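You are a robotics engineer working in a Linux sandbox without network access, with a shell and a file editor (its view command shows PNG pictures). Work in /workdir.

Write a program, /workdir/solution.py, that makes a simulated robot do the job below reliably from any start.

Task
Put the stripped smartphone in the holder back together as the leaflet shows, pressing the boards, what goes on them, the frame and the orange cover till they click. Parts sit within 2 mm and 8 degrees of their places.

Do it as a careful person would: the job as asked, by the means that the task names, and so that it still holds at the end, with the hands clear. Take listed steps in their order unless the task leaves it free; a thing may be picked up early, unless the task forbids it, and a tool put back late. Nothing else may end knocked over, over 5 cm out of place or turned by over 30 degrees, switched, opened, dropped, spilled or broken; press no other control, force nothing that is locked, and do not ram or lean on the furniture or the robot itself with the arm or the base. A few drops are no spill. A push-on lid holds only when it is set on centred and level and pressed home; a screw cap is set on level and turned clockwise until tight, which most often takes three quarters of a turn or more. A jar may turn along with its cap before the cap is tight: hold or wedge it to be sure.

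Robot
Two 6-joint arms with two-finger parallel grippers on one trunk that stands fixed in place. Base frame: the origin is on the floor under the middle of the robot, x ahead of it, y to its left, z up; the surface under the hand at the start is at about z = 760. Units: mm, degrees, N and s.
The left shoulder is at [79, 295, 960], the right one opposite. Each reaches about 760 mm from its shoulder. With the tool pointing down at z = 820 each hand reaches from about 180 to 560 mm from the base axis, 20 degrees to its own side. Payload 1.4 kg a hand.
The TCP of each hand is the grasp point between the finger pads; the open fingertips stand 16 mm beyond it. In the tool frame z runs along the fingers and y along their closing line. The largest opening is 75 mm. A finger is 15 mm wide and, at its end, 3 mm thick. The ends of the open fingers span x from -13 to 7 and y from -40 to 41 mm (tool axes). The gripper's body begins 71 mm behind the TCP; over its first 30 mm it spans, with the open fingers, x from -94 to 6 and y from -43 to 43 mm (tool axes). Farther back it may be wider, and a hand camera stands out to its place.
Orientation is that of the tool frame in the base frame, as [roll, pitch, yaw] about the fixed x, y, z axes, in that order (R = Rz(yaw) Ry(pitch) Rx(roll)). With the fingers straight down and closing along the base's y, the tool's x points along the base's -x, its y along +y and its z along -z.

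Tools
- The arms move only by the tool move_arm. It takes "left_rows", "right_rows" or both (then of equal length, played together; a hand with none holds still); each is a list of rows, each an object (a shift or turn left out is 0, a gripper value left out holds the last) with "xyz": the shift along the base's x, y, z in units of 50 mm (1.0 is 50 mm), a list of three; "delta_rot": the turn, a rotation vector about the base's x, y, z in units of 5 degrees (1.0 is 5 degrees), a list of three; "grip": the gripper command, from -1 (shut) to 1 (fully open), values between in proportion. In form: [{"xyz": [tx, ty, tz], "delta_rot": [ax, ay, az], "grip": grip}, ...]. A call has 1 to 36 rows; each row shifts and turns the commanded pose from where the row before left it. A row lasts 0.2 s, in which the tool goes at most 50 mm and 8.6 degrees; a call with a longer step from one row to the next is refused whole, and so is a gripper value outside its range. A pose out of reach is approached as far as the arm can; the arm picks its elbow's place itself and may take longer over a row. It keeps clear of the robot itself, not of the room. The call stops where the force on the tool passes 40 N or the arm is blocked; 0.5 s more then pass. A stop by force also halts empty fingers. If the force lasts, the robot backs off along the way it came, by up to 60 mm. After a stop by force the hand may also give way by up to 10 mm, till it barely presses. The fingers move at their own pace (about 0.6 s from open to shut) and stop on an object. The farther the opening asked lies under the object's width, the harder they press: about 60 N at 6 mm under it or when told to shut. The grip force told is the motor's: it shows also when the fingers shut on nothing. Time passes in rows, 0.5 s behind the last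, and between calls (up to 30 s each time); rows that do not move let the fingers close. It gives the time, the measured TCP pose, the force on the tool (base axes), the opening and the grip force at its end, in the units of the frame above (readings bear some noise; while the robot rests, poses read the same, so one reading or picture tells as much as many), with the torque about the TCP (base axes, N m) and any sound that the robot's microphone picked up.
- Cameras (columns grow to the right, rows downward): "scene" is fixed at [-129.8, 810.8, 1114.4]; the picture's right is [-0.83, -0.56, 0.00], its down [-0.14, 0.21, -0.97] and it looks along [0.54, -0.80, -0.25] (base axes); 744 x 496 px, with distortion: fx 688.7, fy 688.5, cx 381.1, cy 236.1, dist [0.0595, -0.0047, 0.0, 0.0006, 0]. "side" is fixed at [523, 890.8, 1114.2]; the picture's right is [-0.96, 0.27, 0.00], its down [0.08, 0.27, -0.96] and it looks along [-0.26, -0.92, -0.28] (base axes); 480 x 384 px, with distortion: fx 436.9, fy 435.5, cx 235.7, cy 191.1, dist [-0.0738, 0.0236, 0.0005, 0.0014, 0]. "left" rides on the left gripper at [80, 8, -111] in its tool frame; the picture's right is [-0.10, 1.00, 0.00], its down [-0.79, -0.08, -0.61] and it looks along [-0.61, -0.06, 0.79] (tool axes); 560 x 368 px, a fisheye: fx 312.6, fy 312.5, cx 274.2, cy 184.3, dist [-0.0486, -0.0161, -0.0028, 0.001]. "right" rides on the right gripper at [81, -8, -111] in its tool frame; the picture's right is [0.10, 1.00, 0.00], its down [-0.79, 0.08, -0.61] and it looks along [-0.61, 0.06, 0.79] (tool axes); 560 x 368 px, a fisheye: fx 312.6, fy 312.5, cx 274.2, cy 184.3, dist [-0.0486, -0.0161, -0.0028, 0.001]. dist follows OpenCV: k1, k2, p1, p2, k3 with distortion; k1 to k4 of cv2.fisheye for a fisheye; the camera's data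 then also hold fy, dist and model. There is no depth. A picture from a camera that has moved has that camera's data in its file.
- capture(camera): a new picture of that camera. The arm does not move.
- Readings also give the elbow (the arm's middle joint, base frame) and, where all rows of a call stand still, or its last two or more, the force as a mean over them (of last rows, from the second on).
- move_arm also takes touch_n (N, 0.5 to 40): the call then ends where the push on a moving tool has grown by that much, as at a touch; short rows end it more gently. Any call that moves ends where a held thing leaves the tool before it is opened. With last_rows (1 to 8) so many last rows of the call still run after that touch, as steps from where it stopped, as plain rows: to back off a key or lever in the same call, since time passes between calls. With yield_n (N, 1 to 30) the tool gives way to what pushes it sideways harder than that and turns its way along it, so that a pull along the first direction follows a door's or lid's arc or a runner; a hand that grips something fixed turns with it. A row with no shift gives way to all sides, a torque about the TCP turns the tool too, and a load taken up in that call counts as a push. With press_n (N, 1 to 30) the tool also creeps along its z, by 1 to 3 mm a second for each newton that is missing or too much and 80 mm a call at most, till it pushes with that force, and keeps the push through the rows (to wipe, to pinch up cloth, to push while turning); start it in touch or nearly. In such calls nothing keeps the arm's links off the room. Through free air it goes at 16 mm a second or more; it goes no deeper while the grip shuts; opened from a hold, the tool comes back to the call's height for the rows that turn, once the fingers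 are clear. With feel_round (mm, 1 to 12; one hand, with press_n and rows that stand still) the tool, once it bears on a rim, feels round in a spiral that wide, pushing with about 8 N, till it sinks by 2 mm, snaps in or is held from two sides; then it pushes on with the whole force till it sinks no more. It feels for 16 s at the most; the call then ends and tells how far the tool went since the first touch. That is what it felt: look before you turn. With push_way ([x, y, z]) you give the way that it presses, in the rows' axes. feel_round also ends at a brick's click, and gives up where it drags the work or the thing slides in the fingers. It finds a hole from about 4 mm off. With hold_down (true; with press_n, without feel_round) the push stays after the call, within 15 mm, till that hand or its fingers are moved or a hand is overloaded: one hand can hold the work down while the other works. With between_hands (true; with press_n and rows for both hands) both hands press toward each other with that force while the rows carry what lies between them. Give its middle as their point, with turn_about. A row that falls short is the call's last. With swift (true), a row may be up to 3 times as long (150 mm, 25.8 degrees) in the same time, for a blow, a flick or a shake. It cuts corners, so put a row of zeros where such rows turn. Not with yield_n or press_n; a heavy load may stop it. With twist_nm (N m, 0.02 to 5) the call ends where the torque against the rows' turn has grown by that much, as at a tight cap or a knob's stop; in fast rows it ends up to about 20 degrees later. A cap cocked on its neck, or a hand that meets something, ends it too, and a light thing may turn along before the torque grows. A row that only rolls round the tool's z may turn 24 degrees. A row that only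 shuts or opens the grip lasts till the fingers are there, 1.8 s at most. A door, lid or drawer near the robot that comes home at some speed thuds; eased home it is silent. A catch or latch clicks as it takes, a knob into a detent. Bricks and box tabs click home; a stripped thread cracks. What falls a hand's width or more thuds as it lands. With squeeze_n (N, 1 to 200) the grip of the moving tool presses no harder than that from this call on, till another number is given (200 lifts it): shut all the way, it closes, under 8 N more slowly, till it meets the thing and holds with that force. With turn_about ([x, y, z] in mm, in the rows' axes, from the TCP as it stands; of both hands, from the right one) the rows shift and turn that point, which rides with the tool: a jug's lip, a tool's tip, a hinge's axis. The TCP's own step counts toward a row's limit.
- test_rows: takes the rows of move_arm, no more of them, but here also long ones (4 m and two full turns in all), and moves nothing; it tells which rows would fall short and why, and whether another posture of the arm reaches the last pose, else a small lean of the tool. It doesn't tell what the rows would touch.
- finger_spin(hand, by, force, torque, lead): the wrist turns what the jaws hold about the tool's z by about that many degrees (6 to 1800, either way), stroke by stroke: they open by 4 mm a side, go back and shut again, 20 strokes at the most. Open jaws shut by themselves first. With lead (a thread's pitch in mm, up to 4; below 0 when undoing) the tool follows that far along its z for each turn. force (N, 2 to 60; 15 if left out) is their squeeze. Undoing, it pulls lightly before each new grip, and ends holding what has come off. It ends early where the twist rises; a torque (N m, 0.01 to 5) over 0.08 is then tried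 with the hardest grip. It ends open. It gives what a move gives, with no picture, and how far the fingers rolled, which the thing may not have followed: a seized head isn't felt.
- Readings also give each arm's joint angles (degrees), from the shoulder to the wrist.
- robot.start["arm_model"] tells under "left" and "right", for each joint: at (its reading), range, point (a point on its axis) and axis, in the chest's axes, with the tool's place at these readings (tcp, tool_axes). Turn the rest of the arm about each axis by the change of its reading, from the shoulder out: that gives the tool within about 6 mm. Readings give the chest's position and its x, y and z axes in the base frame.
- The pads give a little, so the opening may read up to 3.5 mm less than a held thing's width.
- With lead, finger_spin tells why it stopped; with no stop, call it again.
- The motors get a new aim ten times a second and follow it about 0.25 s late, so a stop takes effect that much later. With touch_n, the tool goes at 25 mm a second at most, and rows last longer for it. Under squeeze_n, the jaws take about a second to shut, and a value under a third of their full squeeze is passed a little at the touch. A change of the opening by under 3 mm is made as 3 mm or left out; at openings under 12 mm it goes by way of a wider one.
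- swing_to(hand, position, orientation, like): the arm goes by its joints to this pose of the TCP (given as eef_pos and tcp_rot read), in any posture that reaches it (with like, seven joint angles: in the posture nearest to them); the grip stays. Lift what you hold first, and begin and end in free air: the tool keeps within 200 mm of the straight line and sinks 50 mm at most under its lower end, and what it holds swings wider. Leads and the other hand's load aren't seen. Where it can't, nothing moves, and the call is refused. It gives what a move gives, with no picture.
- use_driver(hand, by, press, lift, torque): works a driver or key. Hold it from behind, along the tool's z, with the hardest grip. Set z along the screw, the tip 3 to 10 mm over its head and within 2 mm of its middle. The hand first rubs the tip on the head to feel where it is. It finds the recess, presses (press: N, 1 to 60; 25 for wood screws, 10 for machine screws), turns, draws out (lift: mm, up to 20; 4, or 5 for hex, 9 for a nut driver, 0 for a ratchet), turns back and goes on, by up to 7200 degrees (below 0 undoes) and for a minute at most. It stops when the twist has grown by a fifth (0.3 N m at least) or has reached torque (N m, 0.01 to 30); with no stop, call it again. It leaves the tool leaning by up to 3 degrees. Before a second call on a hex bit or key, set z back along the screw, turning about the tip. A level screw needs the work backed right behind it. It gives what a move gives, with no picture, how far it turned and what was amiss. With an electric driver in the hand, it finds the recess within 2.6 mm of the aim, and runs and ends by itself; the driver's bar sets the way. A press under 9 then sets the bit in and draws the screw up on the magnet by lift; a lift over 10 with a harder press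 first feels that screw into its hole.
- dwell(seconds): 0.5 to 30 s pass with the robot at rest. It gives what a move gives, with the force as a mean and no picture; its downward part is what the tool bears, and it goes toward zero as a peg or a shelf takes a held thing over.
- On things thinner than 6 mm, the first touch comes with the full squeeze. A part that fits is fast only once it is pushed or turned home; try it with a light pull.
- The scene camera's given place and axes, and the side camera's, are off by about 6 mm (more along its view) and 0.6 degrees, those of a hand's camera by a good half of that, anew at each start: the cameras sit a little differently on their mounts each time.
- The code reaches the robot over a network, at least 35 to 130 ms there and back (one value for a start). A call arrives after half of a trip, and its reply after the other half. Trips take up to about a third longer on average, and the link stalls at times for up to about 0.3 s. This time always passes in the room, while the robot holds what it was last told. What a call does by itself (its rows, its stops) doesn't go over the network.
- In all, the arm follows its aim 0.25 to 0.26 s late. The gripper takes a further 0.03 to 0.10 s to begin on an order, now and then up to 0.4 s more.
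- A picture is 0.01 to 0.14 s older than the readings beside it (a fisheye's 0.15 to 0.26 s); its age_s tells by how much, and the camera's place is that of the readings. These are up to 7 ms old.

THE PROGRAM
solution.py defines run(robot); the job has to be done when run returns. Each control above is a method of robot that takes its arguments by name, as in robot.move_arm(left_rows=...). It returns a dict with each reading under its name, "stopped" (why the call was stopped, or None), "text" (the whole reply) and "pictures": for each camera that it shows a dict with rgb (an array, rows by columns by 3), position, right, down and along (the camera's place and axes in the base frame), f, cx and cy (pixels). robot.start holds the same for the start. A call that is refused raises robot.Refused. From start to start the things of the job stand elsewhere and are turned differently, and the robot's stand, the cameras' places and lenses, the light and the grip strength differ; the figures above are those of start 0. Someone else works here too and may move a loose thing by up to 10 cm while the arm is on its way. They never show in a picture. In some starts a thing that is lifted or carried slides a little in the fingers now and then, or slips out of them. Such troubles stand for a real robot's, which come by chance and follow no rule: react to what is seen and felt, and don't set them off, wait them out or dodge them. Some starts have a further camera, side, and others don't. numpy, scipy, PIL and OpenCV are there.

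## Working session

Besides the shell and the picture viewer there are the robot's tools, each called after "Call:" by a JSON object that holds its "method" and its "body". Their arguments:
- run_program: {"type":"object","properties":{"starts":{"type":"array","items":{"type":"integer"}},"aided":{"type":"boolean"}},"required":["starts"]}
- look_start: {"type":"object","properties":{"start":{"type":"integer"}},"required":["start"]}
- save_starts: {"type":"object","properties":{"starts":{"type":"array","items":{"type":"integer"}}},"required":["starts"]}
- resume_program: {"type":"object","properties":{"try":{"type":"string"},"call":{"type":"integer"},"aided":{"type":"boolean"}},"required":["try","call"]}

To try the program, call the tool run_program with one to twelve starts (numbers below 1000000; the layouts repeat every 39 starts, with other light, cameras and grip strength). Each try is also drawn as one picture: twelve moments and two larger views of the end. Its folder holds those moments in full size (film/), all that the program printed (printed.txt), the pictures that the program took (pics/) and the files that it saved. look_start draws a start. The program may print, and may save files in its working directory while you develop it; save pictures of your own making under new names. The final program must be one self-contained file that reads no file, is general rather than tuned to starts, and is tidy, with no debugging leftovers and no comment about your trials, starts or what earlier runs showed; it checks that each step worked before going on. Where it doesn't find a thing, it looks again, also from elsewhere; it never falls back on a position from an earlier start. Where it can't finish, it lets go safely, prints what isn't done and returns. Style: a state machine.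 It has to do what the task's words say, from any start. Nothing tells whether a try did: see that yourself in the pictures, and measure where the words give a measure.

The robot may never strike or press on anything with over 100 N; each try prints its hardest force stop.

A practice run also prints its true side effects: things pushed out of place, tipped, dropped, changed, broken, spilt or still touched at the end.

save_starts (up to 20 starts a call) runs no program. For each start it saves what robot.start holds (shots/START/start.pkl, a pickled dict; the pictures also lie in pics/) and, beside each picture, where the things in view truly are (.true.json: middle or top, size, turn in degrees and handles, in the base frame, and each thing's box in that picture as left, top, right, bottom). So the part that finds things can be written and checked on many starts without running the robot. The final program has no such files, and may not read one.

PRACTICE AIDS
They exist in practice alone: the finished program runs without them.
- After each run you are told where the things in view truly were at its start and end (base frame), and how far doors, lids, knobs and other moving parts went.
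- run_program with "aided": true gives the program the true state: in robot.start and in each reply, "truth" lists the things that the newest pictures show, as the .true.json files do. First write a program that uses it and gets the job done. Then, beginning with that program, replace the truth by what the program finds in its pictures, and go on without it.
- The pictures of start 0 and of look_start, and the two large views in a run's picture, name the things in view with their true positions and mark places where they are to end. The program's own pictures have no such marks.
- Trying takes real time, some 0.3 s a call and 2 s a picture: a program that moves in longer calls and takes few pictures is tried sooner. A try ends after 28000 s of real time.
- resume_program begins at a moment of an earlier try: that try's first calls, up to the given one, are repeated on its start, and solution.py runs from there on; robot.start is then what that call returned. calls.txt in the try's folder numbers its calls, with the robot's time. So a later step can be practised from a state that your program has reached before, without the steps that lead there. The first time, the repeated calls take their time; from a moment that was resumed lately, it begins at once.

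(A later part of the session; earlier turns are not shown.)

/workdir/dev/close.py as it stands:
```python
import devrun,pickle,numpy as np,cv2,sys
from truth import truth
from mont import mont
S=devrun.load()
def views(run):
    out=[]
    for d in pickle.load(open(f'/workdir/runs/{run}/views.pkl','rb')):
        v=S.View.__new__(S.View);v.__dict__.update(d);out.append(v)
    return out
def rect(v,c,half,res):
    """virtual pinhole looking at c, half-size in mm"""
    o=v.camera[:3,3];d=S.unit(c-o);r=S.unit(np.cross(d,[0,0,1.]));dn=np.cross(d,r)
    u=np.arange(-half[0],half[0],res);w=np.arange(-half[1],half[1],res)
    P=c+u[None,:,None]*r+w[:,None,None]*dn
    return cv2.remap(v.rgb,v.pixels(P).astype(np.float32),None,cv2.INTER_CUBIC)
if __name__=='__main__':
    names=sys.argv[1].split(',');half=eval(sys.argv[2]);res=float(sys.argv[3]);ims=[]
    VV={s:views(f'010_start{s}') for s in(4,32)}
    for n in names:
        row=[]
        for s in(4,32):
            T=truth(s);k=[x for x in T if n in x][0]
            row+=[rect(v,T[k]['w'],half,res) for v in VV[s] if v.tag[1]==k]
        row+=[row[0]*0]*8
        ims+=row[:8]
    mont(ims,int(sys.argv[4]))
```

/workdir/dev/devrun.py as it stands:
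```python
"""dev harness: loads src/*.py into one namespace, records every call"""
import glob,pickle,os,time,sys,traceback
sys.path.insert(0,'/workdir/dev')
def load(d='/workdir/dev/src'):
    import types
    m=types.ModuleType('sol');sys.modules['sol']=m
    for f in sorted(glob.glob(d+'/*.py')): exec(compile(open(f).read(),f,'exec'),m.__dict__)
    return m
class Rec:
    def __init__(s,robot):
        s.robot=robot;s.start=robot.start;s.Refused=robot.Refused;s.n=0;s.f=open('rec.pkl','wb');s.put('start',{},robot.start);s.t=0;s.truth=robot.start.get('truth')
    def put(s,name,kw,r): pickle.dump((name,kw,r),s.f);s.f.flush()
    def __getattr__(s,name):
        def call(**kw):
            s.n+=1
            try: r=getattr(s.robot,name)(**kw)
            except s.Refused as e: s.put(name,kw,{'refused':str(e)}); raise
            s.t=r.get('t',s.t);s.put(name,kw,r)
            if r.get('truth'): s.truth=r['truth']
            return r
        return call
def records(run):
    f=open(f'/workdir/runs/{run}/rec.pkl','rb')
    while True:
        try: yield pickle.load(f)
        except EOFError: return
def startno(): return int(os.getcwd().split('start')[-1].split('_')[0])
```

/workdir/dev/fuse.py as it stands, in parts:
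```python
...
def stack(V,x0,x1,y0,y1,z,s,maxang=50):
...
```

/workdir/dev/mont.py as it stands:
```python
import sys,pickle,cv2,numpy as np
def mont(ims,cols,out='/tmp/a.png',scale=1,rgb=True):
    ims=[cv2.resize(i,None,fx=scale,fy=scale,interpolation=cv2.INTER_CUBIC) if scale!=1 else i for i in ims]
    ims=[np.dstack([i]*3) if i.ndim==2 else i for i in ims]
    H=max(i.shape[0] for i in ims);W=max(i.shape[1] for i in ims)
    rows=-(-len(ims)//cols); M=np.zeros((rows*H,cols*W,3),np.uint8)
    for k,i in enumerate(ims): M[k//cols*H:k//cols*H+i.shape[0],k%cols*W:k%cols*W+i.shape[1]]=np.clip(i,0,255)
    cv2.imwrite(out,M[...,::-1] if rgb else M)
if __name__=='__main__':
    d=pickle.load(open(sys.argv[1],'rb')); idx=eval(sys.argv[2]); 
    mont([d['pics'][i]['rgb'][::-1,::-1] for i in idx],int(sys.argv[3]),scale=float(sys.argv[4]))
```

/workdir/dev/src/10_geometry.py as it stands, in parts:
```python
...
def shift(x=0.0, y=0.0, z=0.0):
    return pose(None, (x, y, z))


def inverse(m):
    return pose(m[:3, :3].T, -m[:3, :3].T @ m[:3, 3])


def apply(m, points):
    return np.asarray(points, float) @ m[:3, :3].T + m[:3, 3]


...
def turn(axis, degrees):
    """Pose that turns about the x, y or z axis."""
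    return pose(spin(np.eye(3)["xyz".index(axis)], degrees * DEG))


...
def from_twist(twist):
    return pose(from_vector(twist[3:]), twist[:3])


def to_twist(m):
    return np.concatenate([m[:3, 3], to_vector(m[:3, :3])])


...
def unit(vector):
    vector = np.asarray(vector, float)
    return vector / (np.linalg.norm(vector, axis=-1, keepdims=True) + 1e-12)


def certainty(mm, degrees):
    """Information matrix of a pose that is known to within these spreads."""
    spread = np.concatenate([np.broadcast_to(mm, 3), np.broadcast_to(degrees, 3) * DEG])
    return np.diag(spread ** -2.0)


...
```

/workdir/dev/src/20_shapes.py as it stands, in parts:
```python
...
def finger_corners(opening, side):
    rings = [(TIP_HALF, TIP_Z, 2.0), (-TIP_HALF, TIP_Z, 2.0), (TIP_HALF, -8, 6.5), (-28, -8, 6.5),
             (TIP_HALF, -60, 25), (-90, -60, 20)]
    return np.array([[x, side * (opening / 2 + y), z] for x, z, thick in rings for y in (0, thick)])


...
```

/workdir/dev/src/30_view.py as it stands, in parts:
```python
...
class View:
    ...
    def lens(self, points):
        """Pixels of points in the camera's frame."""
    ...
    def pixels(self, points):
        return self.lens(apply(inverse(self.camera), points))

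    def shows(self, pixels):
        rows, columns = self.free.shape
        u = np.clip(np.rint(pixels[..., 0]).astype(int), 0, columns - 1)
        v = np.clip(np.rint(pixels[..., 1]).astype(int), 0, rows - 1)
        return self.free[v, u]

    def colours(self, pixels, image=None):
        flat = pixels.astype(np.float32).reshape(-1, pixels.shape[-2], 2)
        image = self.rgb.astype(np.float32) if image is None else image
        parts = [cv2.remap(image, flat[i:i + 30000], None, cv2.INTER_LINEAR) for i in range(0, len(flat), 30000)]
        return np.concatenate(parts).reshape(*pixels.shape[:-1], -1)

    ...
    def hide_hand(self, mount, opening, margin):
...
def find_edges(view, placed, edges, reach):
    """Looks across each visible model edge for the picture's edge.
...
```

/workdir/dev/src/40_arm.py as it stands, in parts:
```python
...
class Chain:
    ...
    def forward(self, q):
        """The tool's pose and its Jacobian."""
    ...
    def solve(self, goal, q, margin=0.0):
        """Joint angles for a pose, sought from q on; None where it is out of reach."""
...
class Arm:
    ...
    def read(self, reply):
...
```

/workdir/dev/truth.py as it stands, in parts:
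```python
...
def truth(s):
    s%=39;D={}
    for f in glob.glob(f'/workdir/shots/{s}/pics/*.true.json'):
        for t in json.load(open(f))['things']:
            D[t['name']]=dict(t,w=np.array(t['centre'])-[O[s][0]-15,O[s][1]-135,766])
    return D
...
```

```bash
cd /workdir/dev; cat > guard.py <<'E'
import devrun,pickle,numpy as np,re
from scipy.optimize import differential_evolution
S=devrun.load();np.set_printoptions(precision=1,suppress=True,linewidth=200)
class Rb: start=next(devrun.records('011_start32'))[2]
a=S.Arm(Rb,'left')
T=[];Y=[]
for s in (4,32,10):
    for q,n,r,c in pickle.load(open(f'../runs/011_start{s}/guard.pkl','rb')):
        b=any('short' in k for k in r)
        if b and 'no clear posture' not in r['text']: continue
        T.append(a.chain.forward(q)[0]);Y.append(b)
T=np.array(T);Y=np.array(Y);print(Y.sum(),len(Y))
def pts(p): return np.einsum('nij,kj->nki',T[:,:3,:3],np.array(p,float))+T[:,None,:3,3]
def box(P): return np.linalg.norm(np.maximum(np.stack([P[...,0]-167,np.abs(P[...,1])-430,P[...,2]-855],-1),0),axis=-1)
def pil(P): return np.linalg.norm(np.abs(P[...,:2])-[60,300],axis=-1)
cam=pts([[80,8,-111]]);body=pts(S.HAND_HULL[:10]);fing=pts(np.vstack([S.finger_corners(75,1),S.finger_corners(75,-1)]))
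F=np.stack([box(cam).min(1),box(body).min(1),box(fing).min(1),pil(cam).min(1),pil(body).min(1)],1)
print('good minima',np.sort(F[~Y],0)[:6].T)
th=np.sort(F[~Y],0)[0]
ex=(F<th).any(1)
print('unexplained',(Y&~ex).sum())
for i in np.where(Y&~ex)[0][:30]: print(F[i],cam[i,0],T[i,:3,3])
E
python3 guard.py
```

```text
104 360
good minima [[12.1 12.7 14.1 14.3 14.8 15.1]
 [ 0.8  2.7  2.7  3.3  4.2  4.3]
 [ 0.   0.   0.   0.   0.2  0.2]
 [70.5 74.8 80.6 81.8 83.1 88.1]
 [68.8 72.4 82.2 84.  95.8 98.9]]
unexplained 43
[103.6   7.    0.  218.  158. ] [270.6 243.6 850.6] [206.5 129.9 808.9]
[102.3  36.7   0.  273.5 226.2] [221.   79.  941.9] [201.7  -4.  834.6]
[ 85.8  36.8   0.  120.3 157.8] [171.8 344.5 940.7] [202.4 424.5 833.7]
[ 63.3  34.6   0.  146.9  96.3] [196.7 246.3 910.8] [211.4 362.  838.9]
[125.   30.1   0.  329.3 217.7] [262.1  40.1 936.2] [208.9 -25.7 828.3]
[ 38.   33.5   0.  149.8 118.5] [189.4 224.4 885.7] [200.4  93.6 846.2]
[108.5  34.3   0.  129.7 119.6] [188.8 315.1 961.2] [202.9 357.4 831.6]
[103.9  28.7   0.  178.5 129.5] [233.2 256.8 935. ] [199.2 179.9 826.8]
[108.9  25.2   0.4 184.8 112.9] [244.1 315.9 931.9] [217.1 237.  823.2]
[ 60.9   8.8   4.9 293.7 206.2] [185.3  34.4 913.1] [214.4 -46.2 806.1]
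[100.2  28.7   0.  246.6 206.7] [253.5 147.1 905.5] [200.2  43.8 832.9]
[ 39.5   2.2   0.  196.3 179.4] [206.5 169.3 820.2] [232.8  40.4 781.9]
[105.4  44.7   0.  185.8  92.6] [208.6 411.6 951.8] [199.8 329.6 842.3]
[ 84.1   5.1   7.1 184.1 166.4] [231.3 367.4 909.2] [216.2 452.3 802.7]
[134.8   1.1   0.5 342.6 144.9] [288.  -44.2 914.4] [264.7 -80.6 784.3]
[ 46.8   2.2   4.1 276.2 248.6] [146.2  37.6 901.8] [209.8 -28.7 800.2]
[ 97.5  12.9   0.  310.2 152.7] [195.8 -21.1 948.1] [205.9 -70.5 820.6]
[123.9  28.6   5.3 211.  156.8] [259.  229.9 938. ] [224.3 154.1 829.2]
[142.    8.9   8.6 354.7 172.9] [294.4 -33.8 917.7] [225.2 -76.7 807.4]
[ 12.6  88.1  85.6 153.9 123.5] [174.5 197.1 865.1] [306.2 216.2 832.3]
[141.3  23.   18.8 255.8 172. ] [292.5 406.6 919.8] [262.2 444.7 791.7]
[ 85.8   3.4   0.9 316.  205.1] [248.7  46.6 881.3] [217.1 -67.2 811.7]
[149.7  11.6   5.7 195.1  78.9] [251.4 262.4 978.6] [220.8 243.  846.4]
[ 88.8  49.9  30.3  72.2 150.5] [125.7 329.9 943.8] [213.1 344.6 839.2]
[117.5   8.5   8.5 247.1 106. ] [263.5 440.1 921.2] [243.  365.5 808.1]
[165.3   7.2   5.  251.8 160.3] [295.3 389.7 959.2] [265.3 427.2 830.9]
[101.8  21.2   0.  181.7 119.5] [240.7 319.3 925.2] [206.3 401.6 821.2]
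[142.8  41.5   0.  238.2 159.8] [271.9 191.1 951.9] [212.5 136.2 841.3]
[ 67.7  13.4   5.9 197.4 263.5] [ 141.5 -120.2  922.7] [210.  -69.8 815.3]
[102.8   4.    0.  215.7 141.1] [269.3 247.8 864.8] [207.2 152.5 788.3]
```

```bash
cd /workdir/dev; python3 - <<'E'
s=open('close.py').read()
s=s.replace("VV={s:views(f'010_start{s}') for s in(4,32)}","SS=eval(sys.argv[6]);VV={s:views(f'{sys.argv[5]}_start{s}') for s in SS}").replace("for s in(4,32):","for s in SS:").replace("ims+=row[:8]","ims+=row[:int(sys.argv[7])]").replace("row+=[row[0]*0]*8","row+=[row[0]*0]*16")
open('close.py','w').write(s)
E
python3 close.py clip,shield,sim,charging '(19,15)' 0.11 5 011 '(10,32)' 5; cp /tmp/a.png /tmp/b.png;  python3 close.py logic,strip '(42,26)' 0.15 3 011 '(10,32)' 6
```

```text
(no output)
```

View /tmp/b.png

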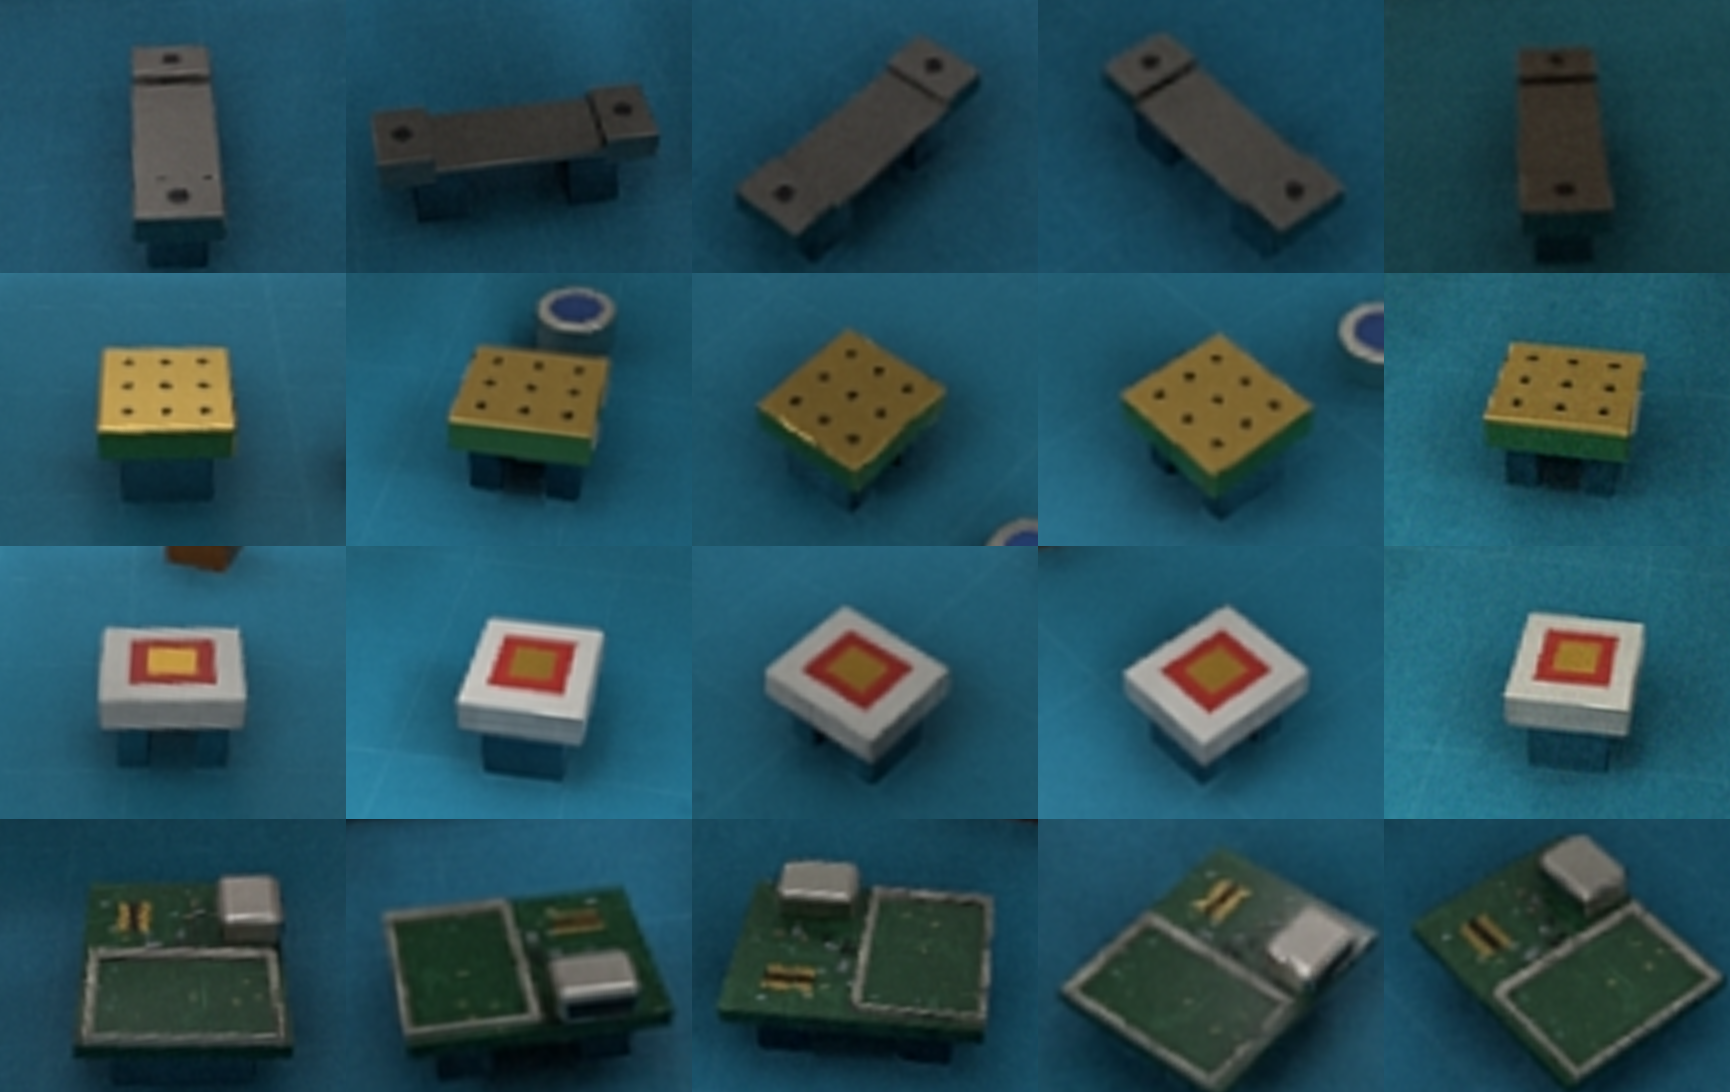

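View /tmp/a.png

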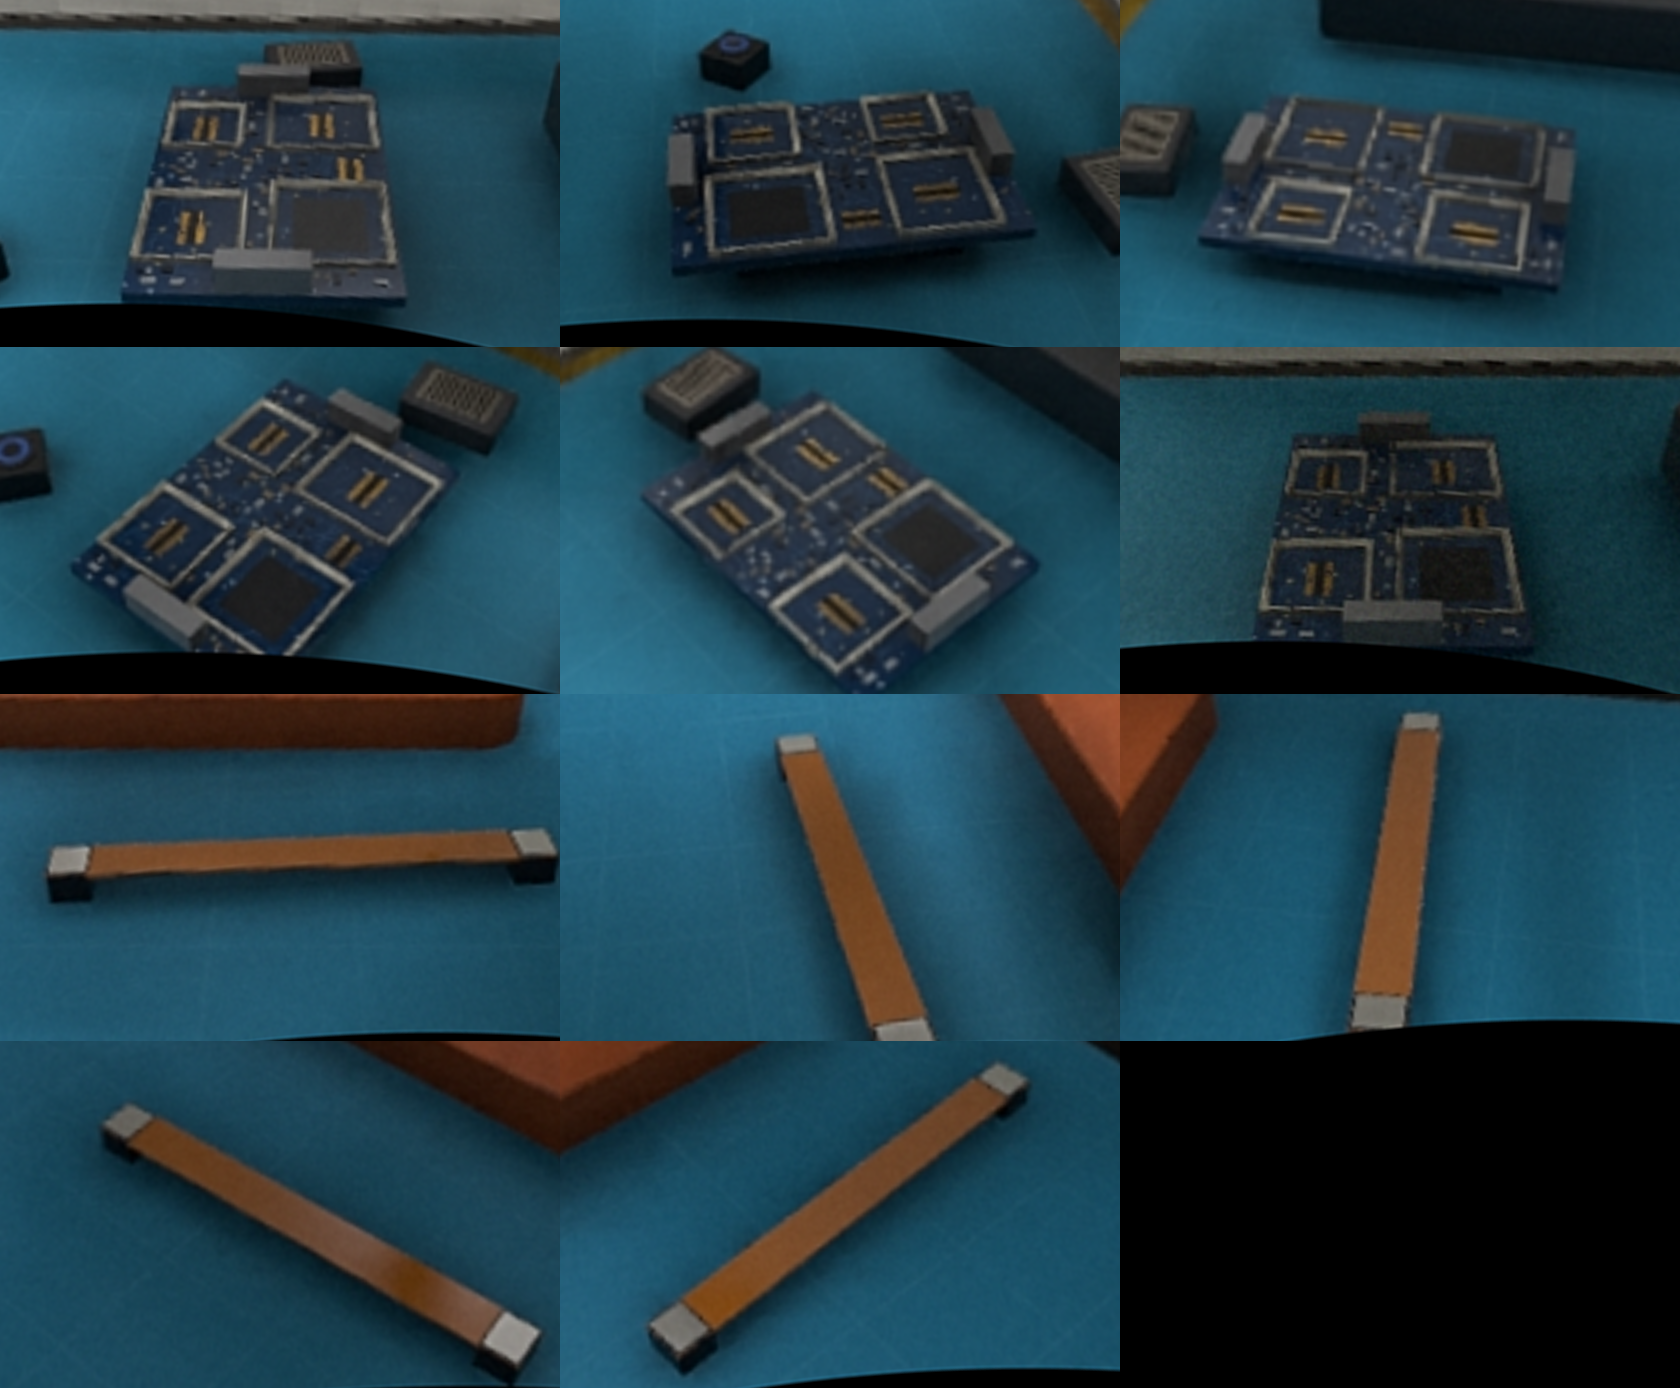

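```bash
cd /workdir/dev; cat > pba.py <<'E'
"""bundle adjustment of part shapes. shape = [cx,cy,sx,sy,z0,z1,round]"""
import sys,numpy as np,cv2,pickle
from close import S,views,truth,mont
np.set_printoptions(precision=2,suppress=True,linewidth=200)
UP=S.UP
def ring(sh,counts=None):
    cx,cy,sx,sy,z0,z1,r=sh
    disc=r<0
    if disc:
        n=counts or 20;a=np.arange(n)*2*np.pi/n;o=np.c_[np.cos(a),np.sin(a)];return o*sx/2+[cx,cy],o,n
    n=counts or (max(2,int((sx-2*r)/1.2)),max(2,int((sy-2*r)/1.2)),6*(r>0))
    P=[];O=[]
    for s in(-1,1):
        u=np.linspace(-1,1,n[0])*max(sx/2-r-.9,.1);P.append(np.c_[u,0*u+s*sy/2]);O.append(np.tile([0,s],(n[0],1)))
        u=np.linspace(-1,1,n[1])*max(sy/2-r-.9,.1);P.append(np.c_[0*u+s*sx/2,u]);O.append(np.tile([s,0],(n[1],1)))
        for t in(-1,1):
            a=(np.arange(n[2])+.5)/max(n[2],1)*np.pi/2;o=np.c_[s*np.cos(a),t*np.sin(a)];P.append(o*r+[s*(sx/2-r),t*(sy/2-r)]);O.append(o)
    return np.vstack(P)+[cx,cy],np.vstack(O),n
def build(shapes,meta,counts=None):
    E=[];C=[]
    for i,(sh,m) in enumerate(zip(shapes,meta)):
        p,o,n=ring(sh,counts[i] if counts else None);C.append(n);o=np.c_[o,0*o[:,0]];t=np.cross(UP,o);one=np.ones((len(p),1))
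        E.append(np.hstack([p,one*sh[5],t,-o,one*S.unit(m.get('step',(0,0,0))),one*UP,one*UP]))
        if m.get('foot'): E.append(np.hstack([p,one*sh[4],t,one*UP,one*0*UP,o-.3*UP,o-.3*UP]))
    return np.vstack(E),C
def hidden(E,cam,shapes,meta):
    h=np.zeros(len(E),bool);p=E[:,:3];d=S.unit(cam-p)+1e-9
    for sh,m in zip(shapes,meta):
        if sh[5]-sh[4]<.8 or m.get('open'): continue
        k=.35 if sh[6]<0 else .5;e=.15+.3*max(sh[6],0)
        lo=np.array([sh[0]-sh[2]*k+e,sh[1]-sh[3]*k+e,sh[4]-.01]);hi=np.array([sh[0]+sh[2]*k-e,sh[1]+sh[3]*k-e,sh[5]-.15])
        a,b=(lo-p)/d,(hi-p)/d;h|=np.maximum(np.minimum(a,b).max(1),0.05)<np.maximum(a,b).min(1)
    return h
def find(v,pl,E,reach):
    tc=S.inverse(v.camera)@pl;sight=S.unit(S.inverse(tc)[:3,3]-E[:,:3])
    ok=((sight*E[:,12:15]).sum(1)>.03)|((sight*E[:,15:18]).sum(1)>.03)
    ok&=v.shows(v.lens(S.apply(tc,E[:,:3])))
    return ok,S.find_edges(v,pl,E[ok],reach)
RUNS=[('010',4),('010',32),('011',4),('011',32),('011',10)]
_V={}
def data(name):
    out=[]
    for run,s in RUNS:
        if (run,s) not in _V: _V[run,s]=views(f'{run}_start{s}')
        T=truth(s);k=[x for x in T if name in x][0];t=T[k]
        if t['tilt'] or (name=='loud' and (run,s)==('011',4)): continue
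        z=7 if t['w'][2]>8 else 0 if t['w'][2]>1.5 else -6
        pl=S.shift(*t['w'][:2],z)@S.turn('z',t['yaw']+90)
        for v in _V[run,s]:
            if v.tag[1]==k:
                v.hide_hand(S.inverse(v.hand)@v.camera,v.opening,4)
                if v.shows(v.pixels(pl[:3,3])): out.append((v,pl,(run,s)))
    return out
def coarse(v,pl,E):
    g=v.rgb.astype(np.float32);gx=cv2.Sobel(g,-1,1,0);gy=cv2.Sobel(g,-1,0,1)
    cam=S.apply(S.inverse(pl),v.camera[:3,3]);E=E[((cam-E[:,:3])*E[:,12:15]).sum(1)>0]
    px=v.pixels(S.apply(pl,E[:,:3]));t=S.unit(v.pixels(S.apply(pl,E[:,:3]+.1*E[:,3:6]))-px);ok=v.shows(px);px=px[ok];t=t[ok]
    sh=np.stack(np.meshgrid(np.arange(-14,15),np.arange(-14,15)),-1).reshape(-1,2)
    P=px[None]+sh[:,None]
    r=np.linalg.norm(v.colours(P,gx)*t[:,1:]-v.colours(P,gy)*t[:,:1],axis=-1)
    b=sh[np.sqrt(r).mean(1).argmax()]
    d=np.linalg.norm(cam);return S.shift(*(v.camera[:3,:2]@b*d/v.focal[0]))@pl
def ba(name,spec,show=False):
    shapes=np.array([s[0] for s in spec],float);meta=[s[2] if len(s)>2 else {} for s in spec]
    free=[(i,'xyXYfzr'.index(c)) for i,s in enumerate(spec) for c in s[1]]
    D=data(name);E,C=build(shapes,meta);s0=shapes.copy()
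    PL=[coarse(v,pl,E[~hidden(E,S.apply(S.inverse(pl),v.camera[:3,3]),shapes,meta)]) for v,pl,_ in D]
    info=S.certainty(1.2,[.4,.4,1.0])
    for it,reach in enumerate((2.5,2,2,1.5,1.5,1.5,1.2,1.2,1.2,1.2)):
        E,_=build(shapes,meta,C);dE=[]
        for i,j in free:
            s=shapes.copy();s[i,j]+=.01;dE.append((build(s,meta,C)[0][:,:3]-E[:,:3])/.01)
        dE=np.array(dE);H=np.eye(len(free))*.3;g=-.3*np.array([shapes[f]-s0[f] for f in free]);back=[];res=[]
        for k,(v,pl,_) in enumerate(D):
            vis=~hidden(E,S.apply(S.inverse(PL[k]),v.camera[:3,3]),shapes,meta)
            ok,(off,st,J)=find(v,PL[k],E[vis],reach)
            A=np.einsum('pnk,nk->np',dE[:,vis][:,ok],J[:,:3])
            w=4*st**2/(st**2+36)/(1+(off/max(.4*reach,.5))**2)**2;res.append(np.sqrt((w*off**2).sum()/w.sum()))
            Hv=(J*w[:,None]).T@J+info;gv=J.T@(w*off)-info@S.to_twist(S.inverse(pl)@PL[k]);B=(J*w[:,None]).T@A
            Hi=np.linalg.inv(Hv);H+=(A*w[:,None]).T@A-B.T@Hi@B;g+=A.T@(w*off)-B.T@Hi@gv;back.append((Hi,gv,B))
        d=np.linalg.solve(H,g)*(it>0)
        for f,x in zip(free,d): shapes[f]+=x
        for k,(Hi,gv,B) in enumerate(back): PL[k]=PL[k]@S.from_twist(Hi@(gv-B@d))
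    sd=np.sqrt(np.diag(np.linalg.inv(H)))
    off=np.array([S.to_twist(S.inverse(pl)@p) for (v,pl,_),p in zip(D,PL)])
    print(name,len(D),'res %.2f'%np.mean(res),'mean off',off.mean(0)[:3],'max sd %.2f'%sd.max())
    for s in shapes: print('   ',s)
    ims=[]
    for (v,pl,_),p in list(zip(D,PL))[::max(1,len(D)//8)][:8]:
        px=v.pixels(S.apply(p,E[:,:3]));c=px.mean(0);h=np.ptp(px,axis=0).max()*.62;k=show or 220
        M=np.array([[k/2/h,0,k/2-c[0]*k/2/h],[0,k/2/h,k/2-c[1]*k/2/h]]);im=cv2.warpAffine(v.rgb,M,(k,k),flags=cv2.INTER_CUBIC)
        cam=S.apply(S.inverse(p),v.camera[:3,3]);vis=~hidden(E,cam,shapes,meta)&(((cam-E[:,:3])*E[:,12:15]).sum(1)>0)
        for u in px[vis]@M[:,:2].T+M[:,2]: cv2.circle(im,tuple(np.rint(u).astype(int).tolist()),1,(0,255,0),-1)
        ims.append(im[::-1,::-1])
    pickle.dump(([(v.__dict__,p) for (v,pl,_),p in zip(D,PL)],shapes),open(f'/workdir/dev/pba_{name}.pkl','wb'))
    return ims+[ims[0]*0]*(8-len(ims))
F={'foot':1}
def st(*c): return {'step':c}
W=st(1,1,1);K=st(-1,-1,-1);RIM={'step':(1,1,.7),'open':1};HOLE={'step':(-1,-1,-.7)}
SPEC={
'earpiece':[([0,0,14,7,0,6,0],'XYz',F),([0,0,12.3,5.4,6,6,0],'XYz',st(1,.1,.1))],
'selfie':[([0,0,9,9,0,5,0],'XYz',F),([0,0,6,6,5,6,-1],'Xz',st(-1,-.4,0))],
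'headphone':[([0,0,8,13,0,6,0],'XYz',F)]+[([0,y,6,1.8,6,6,0],'yXY',st(0,-.3,-1)) for y in(-3.7,0,3.7)],
'motor':[([0,0,10,10,0,6,-1],'Xz',F),([0,0,7,7,6,6,-1],'Xz',st(-1,-1,-.2))],
'wide':[([0,0,10,10,0,5,0],'XYz',F),([0,0,6.4,6.4,5,6,-1],'Xz',st(.2,.4,1)),([0,0,3,3,6,6,-1],'X',st(-.2,-.4,-1))],
'main':[([0,0,12,12,0,6,0],'XYz',F),([0,0,9.6,9.6,6,7,-1],'Xz',K)],
'loud':[([0,0,12,18,0,6,0],'XYz',F),([0,0,8.6,14,6,6,0],'XYz',W)],
'shield':[([0,0,15,14,0,4,0],'XYz',F)],
'sim':[([0,0,13,15,0,4,0],'XYz',F),([0,0,8,9.4,4,4,0],'XYz',st(-.2,-1,-1)),([0,0,4.8,5.4,4,4,0],'XY',st(.2,1,0))],
'clip':[([0,0,18,9,2.5,3.2,0],'Yz'),([12,0,6,9,0,4,0],'xXYz',F),([-12,0,6,9,0,4,0],'xXYz',F),([12,0,2,2,4,4,-1],'xX',K),([-12,0,2,2,4,4,-1],'xX',K)],
'battery':[([0,0,48,52,0,6,0],'XYz',F),([0,23.8,48,4.4,6,6,0],'yY',st(0,-.2,-1))],
'strip':[([0,0,7,61,4.2,5,0],'XYz',st(1,.2,-.5)),([0,33.5,7,6,0,5,0],'yXYz',F),([0,-33.5,7,6,0,5,0],'yXYz',F)],
'charging':[([0,0,28,22,0,1.6,0],'XYz',F),([8,-7.5,8,6.5,1.6,5.6,0],'xyXYz'),([-6.3,-.7,14.6,20.6,1.6,2.6,0],'xyXYz',RIM),([-6.3,-.7,12.6,18.6,2.6,2.6,0],'xyXYz',HOLE),([7.5,5,5,3.2,1.6,1.6,0],'xyXY',st(1,.3,0))],
'logic':[([0,0,50,35,0,1.6,0],'XYz',F)]+[([x,0,3,13,1.6,7,0],'xyXYz') for x in(-23.5,23.5)]+[q for x,y,a,b in((13.7,-7,13,15),(-11.5,-7,15,14),(12.5,11,10,10),(-12.3,10,12,12)) for q in(([x,y,a+2.6,b+2.6,1.6,2.6,0],'xyXYz',RIM),([x,y,a+.6,b+.6,2.6,2.6,0],'xyXYz',HOLE))],
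'cover':[([0,0,59,140,0,10,10],'XYzr',F),([0,42,42,17,10,11,5],'xyXYzr',st(-1,-.3,0))],
'frame':[([0,0,56,137,0,11,9],'XYzr',F),([0,-15,53,55,11,11,0],'yXY'),([0,24,38,15,11,11,0],'xyXYz',W),([-12.3,42,11,11,11,11,-1],'xyX'),([12.5,42,9,9,11,11,-1],'xyX')],
}
if __name__=='__main__':
    ims=[]
    for n in sys.argv[1].split(','): ims+=ba(n,SPEC[n],int(sys.argv[2]))
    mont(ims,int(sys.argv[3]))
E
python3 pba.py earpiece,selfie,headphone,motor,wide,main,loud,shield,sim 170 8
```

```text
earpiece 18 res 0.18 mean off [-0.08 -0.31  0.62] max sd 0.06
    [ 0.    0.   14.13  7.03  0.    4.96  0.  ]
    [ 0.    0.   11.55  4.98  6.    5.18  0.  ]
selfie 18 res 0.16 mean off [-0.26  0.95  0.66] max sd 0.05
    [0.   0.   9.33 9.29 0.   5.04 0.  ]
    [ 0.    0.    5.91  6.    5.    5.29 -1.  ]
headphone 9 res 0.20 mean off [1.5  0.24 0.36] max sd 0.14
    [ 0.    0.    8.02 13.11  0.    5.75  0.  ]
    [ 0.   -3.69  5.95  1.58  6.    6.    0.  ]
    [0.   0.01 5.92 1.53 6.   6.   0.  ]
    [0.   3.68 5.91 1.58 6.   6.   0.  ]
motor 21 res 0.16 mean off [0.5  0.44 0.3 ] max sd 0.06
    [ 0.    0.    9.96 10.    0.    5.17 -1.  ]
    [ 0.    0.    6.66  7.    6.    5.31 -1.  ]
wide 16 res 0.21 mean off [ 2.01 -1.21  0.86] max sd 0.05
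    [ 0.    0.   10.13 10.22  0.    5.21  0.  ]
    [ 0.    0.    5.89  6.4   5.    6.01 -1.  ]
    [ 0.    0.    2.87  3.    6.    6.   -1.  ]
main 18 res 0.17 mean off [0.96 1.76 0.1 ] max sd 0.06
    [ 0.    0.   12.1  12.    0.    6.83  0.  ]
    [ 0.    0.    9.79  9.6   6.    7.23 -1.  ]
loud 13 res 0.20 mean off [0.82 0.22 0.31] max sd 0.06
    [ 0.    0.   12.07 18.25  0.    5.26  0.  ]
    [ 0.    0.    8.64 13.46  6.    5.68  0.  ]
shield 19 res 0.19 mean off [-0.94  0.92  0.2 ] max sd 0.04
    [ 0.    0.   15.26 14.32  0.    3.77  0.  ]
sim 17 res 0.15 mean off [-1.09  0.13  0.12] max sd 0.05
    [ 0.    0.   13.39 15.42  0.    3.76  0.  ]
    [0.   0.   8.03 9.05 4.   3.96 0.  ]
    [0.   0.   4.78 5.4  4.   4.   0.  ]
```

View /tmp/a.png

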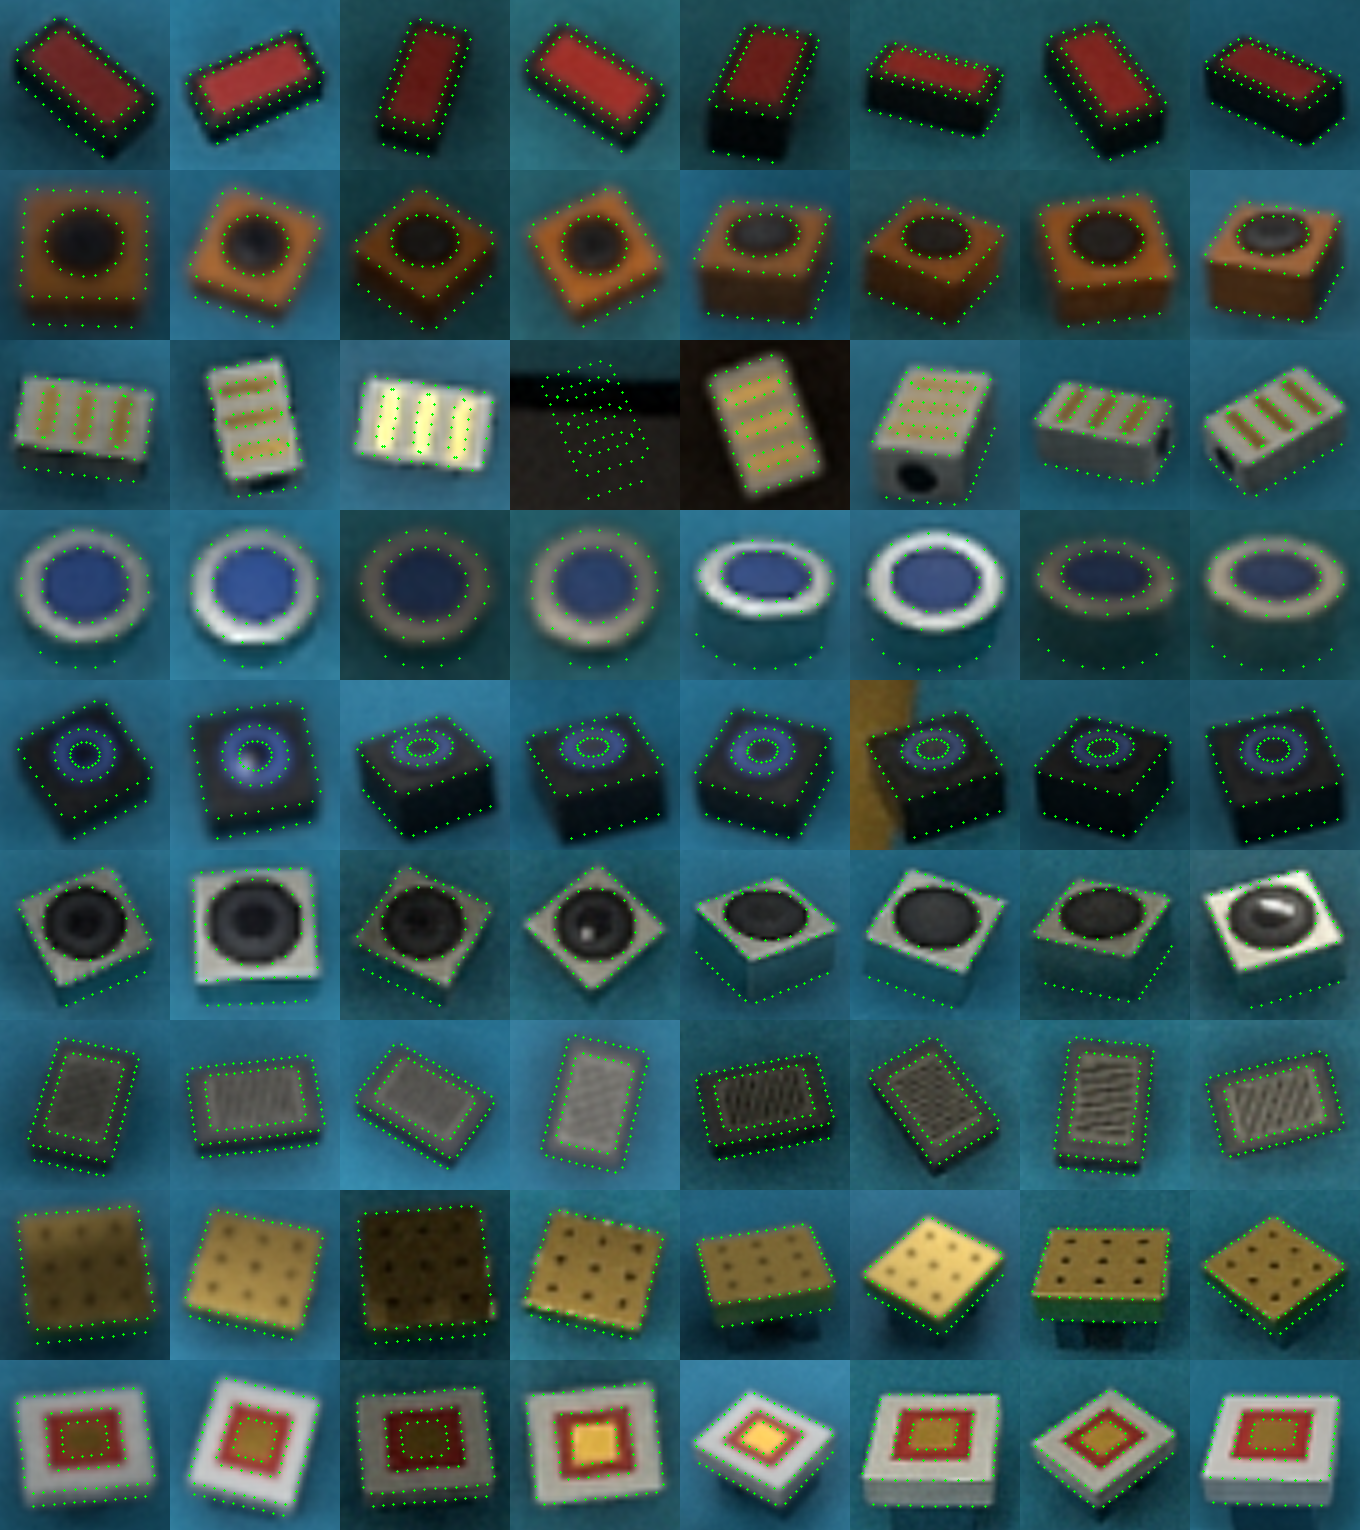

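```bash
cd /workdir/dev; python3 pba.py clip,battery,strip,charging,logic,cover,frame 240 8
```

```text
clip 20 res 0.19 mean off [-0.31 -0.49 -0.07] max sd 0.05
    [ 0.    0.   18.    9.26  2.5   2.37  0.  ]
    [12.21  0.    5.72  8.92  0.    3.65  0.  ]
    [-12.34   0.     5.65   9.     0.     3.62   0.  ]
    [12.03  0.    1.85  2.    4.    4.   -1.  ]
    [-12.31   0.     1.91   2.     4.     4.    -1.  ]
battery 15 res 0.17 mean off [1.58 0.92 0.31] max sd 0.10
    [ 0.    0.   48.86 52.9   0.    5.92  0.  ]
    [ 0.   23.64 48.    3.55  6.    6.    0.  ]
strip 14 res 0.15 mean off [-2.45 -1.34  0.4 ] max sd 0.15
    [ 0.    0.    7.4  61.17  4.2   5.36  0.  ]
    [ 0.   33.88  6.35  5.17  0.    5.61  0.  ]
    [  0.   -33.9    6.22   5.02   0.     5.67   0.  ]
charging 20 res 0.21 mean off [ 0.43 -0.79  0.37] max sd 1.83
    [ 0.    0.   28.4  21.54  0.    2.01  0.  ]
    [ 6.82 -7.98  7.04  6.92  1.6   5.59  0.  ]
    [-7.12 -0.36 14.6  20.73  1.6   3.08  0.  ]
    [-7.08 -0.36 12.34 18.51  2.6   2.8   0.  ]
    [7.5 5.  5.  3.2 1.6 1.6 0. ]
logic 22 res 0.23 mean off [0.31 1.08 0.33] max sd 0.09
    [ 0.    0.   50.6  34.87  0.    2.04  0.  ]
    [-23.53   0.09   3.62  12.23   1.6    6.63   0.  ]
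    [23.53  0.13  3.65 12.18  1.6   6.56  0.  ]
    [13.3  -7.94 15.87 17.97  1.6   3.15  0.  ]
    [13.27 -7.94 13.19 15.33  2.6   2.88  0.  ]
    [-11.64  -6.75  17.79  16.18   1.6    3.12   0.  ]
    [-11.65  -7.56  15.34  16.07   2.6    2.76   0.  ]
    [12.17 10.79 12.85 12.75  1.6   3.16  0.  ]
    [12.1  10.83 10.23 10.26  2.6   2.89  0.  ]
    [-12.64  10.31  14.76  14.86   1.6    3.19   0.  ]
    [-12.67  10.29  12.31  12.35   2.6    2.81   0.  ]
cover 23 res 0.16 mean off [-2.13  0.43  0.7 ] max sd 0.25
    [  0.     0.    60.06 142.38   0.    10.45   9.44]
    [ 0.02 41.43 42.62 18.22 10.   10.87  5.28]
frame 21 res 0.23 mean off [ 2.04 -0.99  0.47] max sd 0.24
    [  0.     0.    56.37 139.44   0.    10.69   7.33]
    [  0.   -15.22  54.46  54.89  11.    11.     0.  ]
    [ 0.07 24.09 37.22 13.61 11.   11.06  0.  ]
    [-12.72  41.48  10.88  11.    11.    11.    -1.  ]
    [12.33 41.99  8.82  9.   11.   11.   -1.  ]
```

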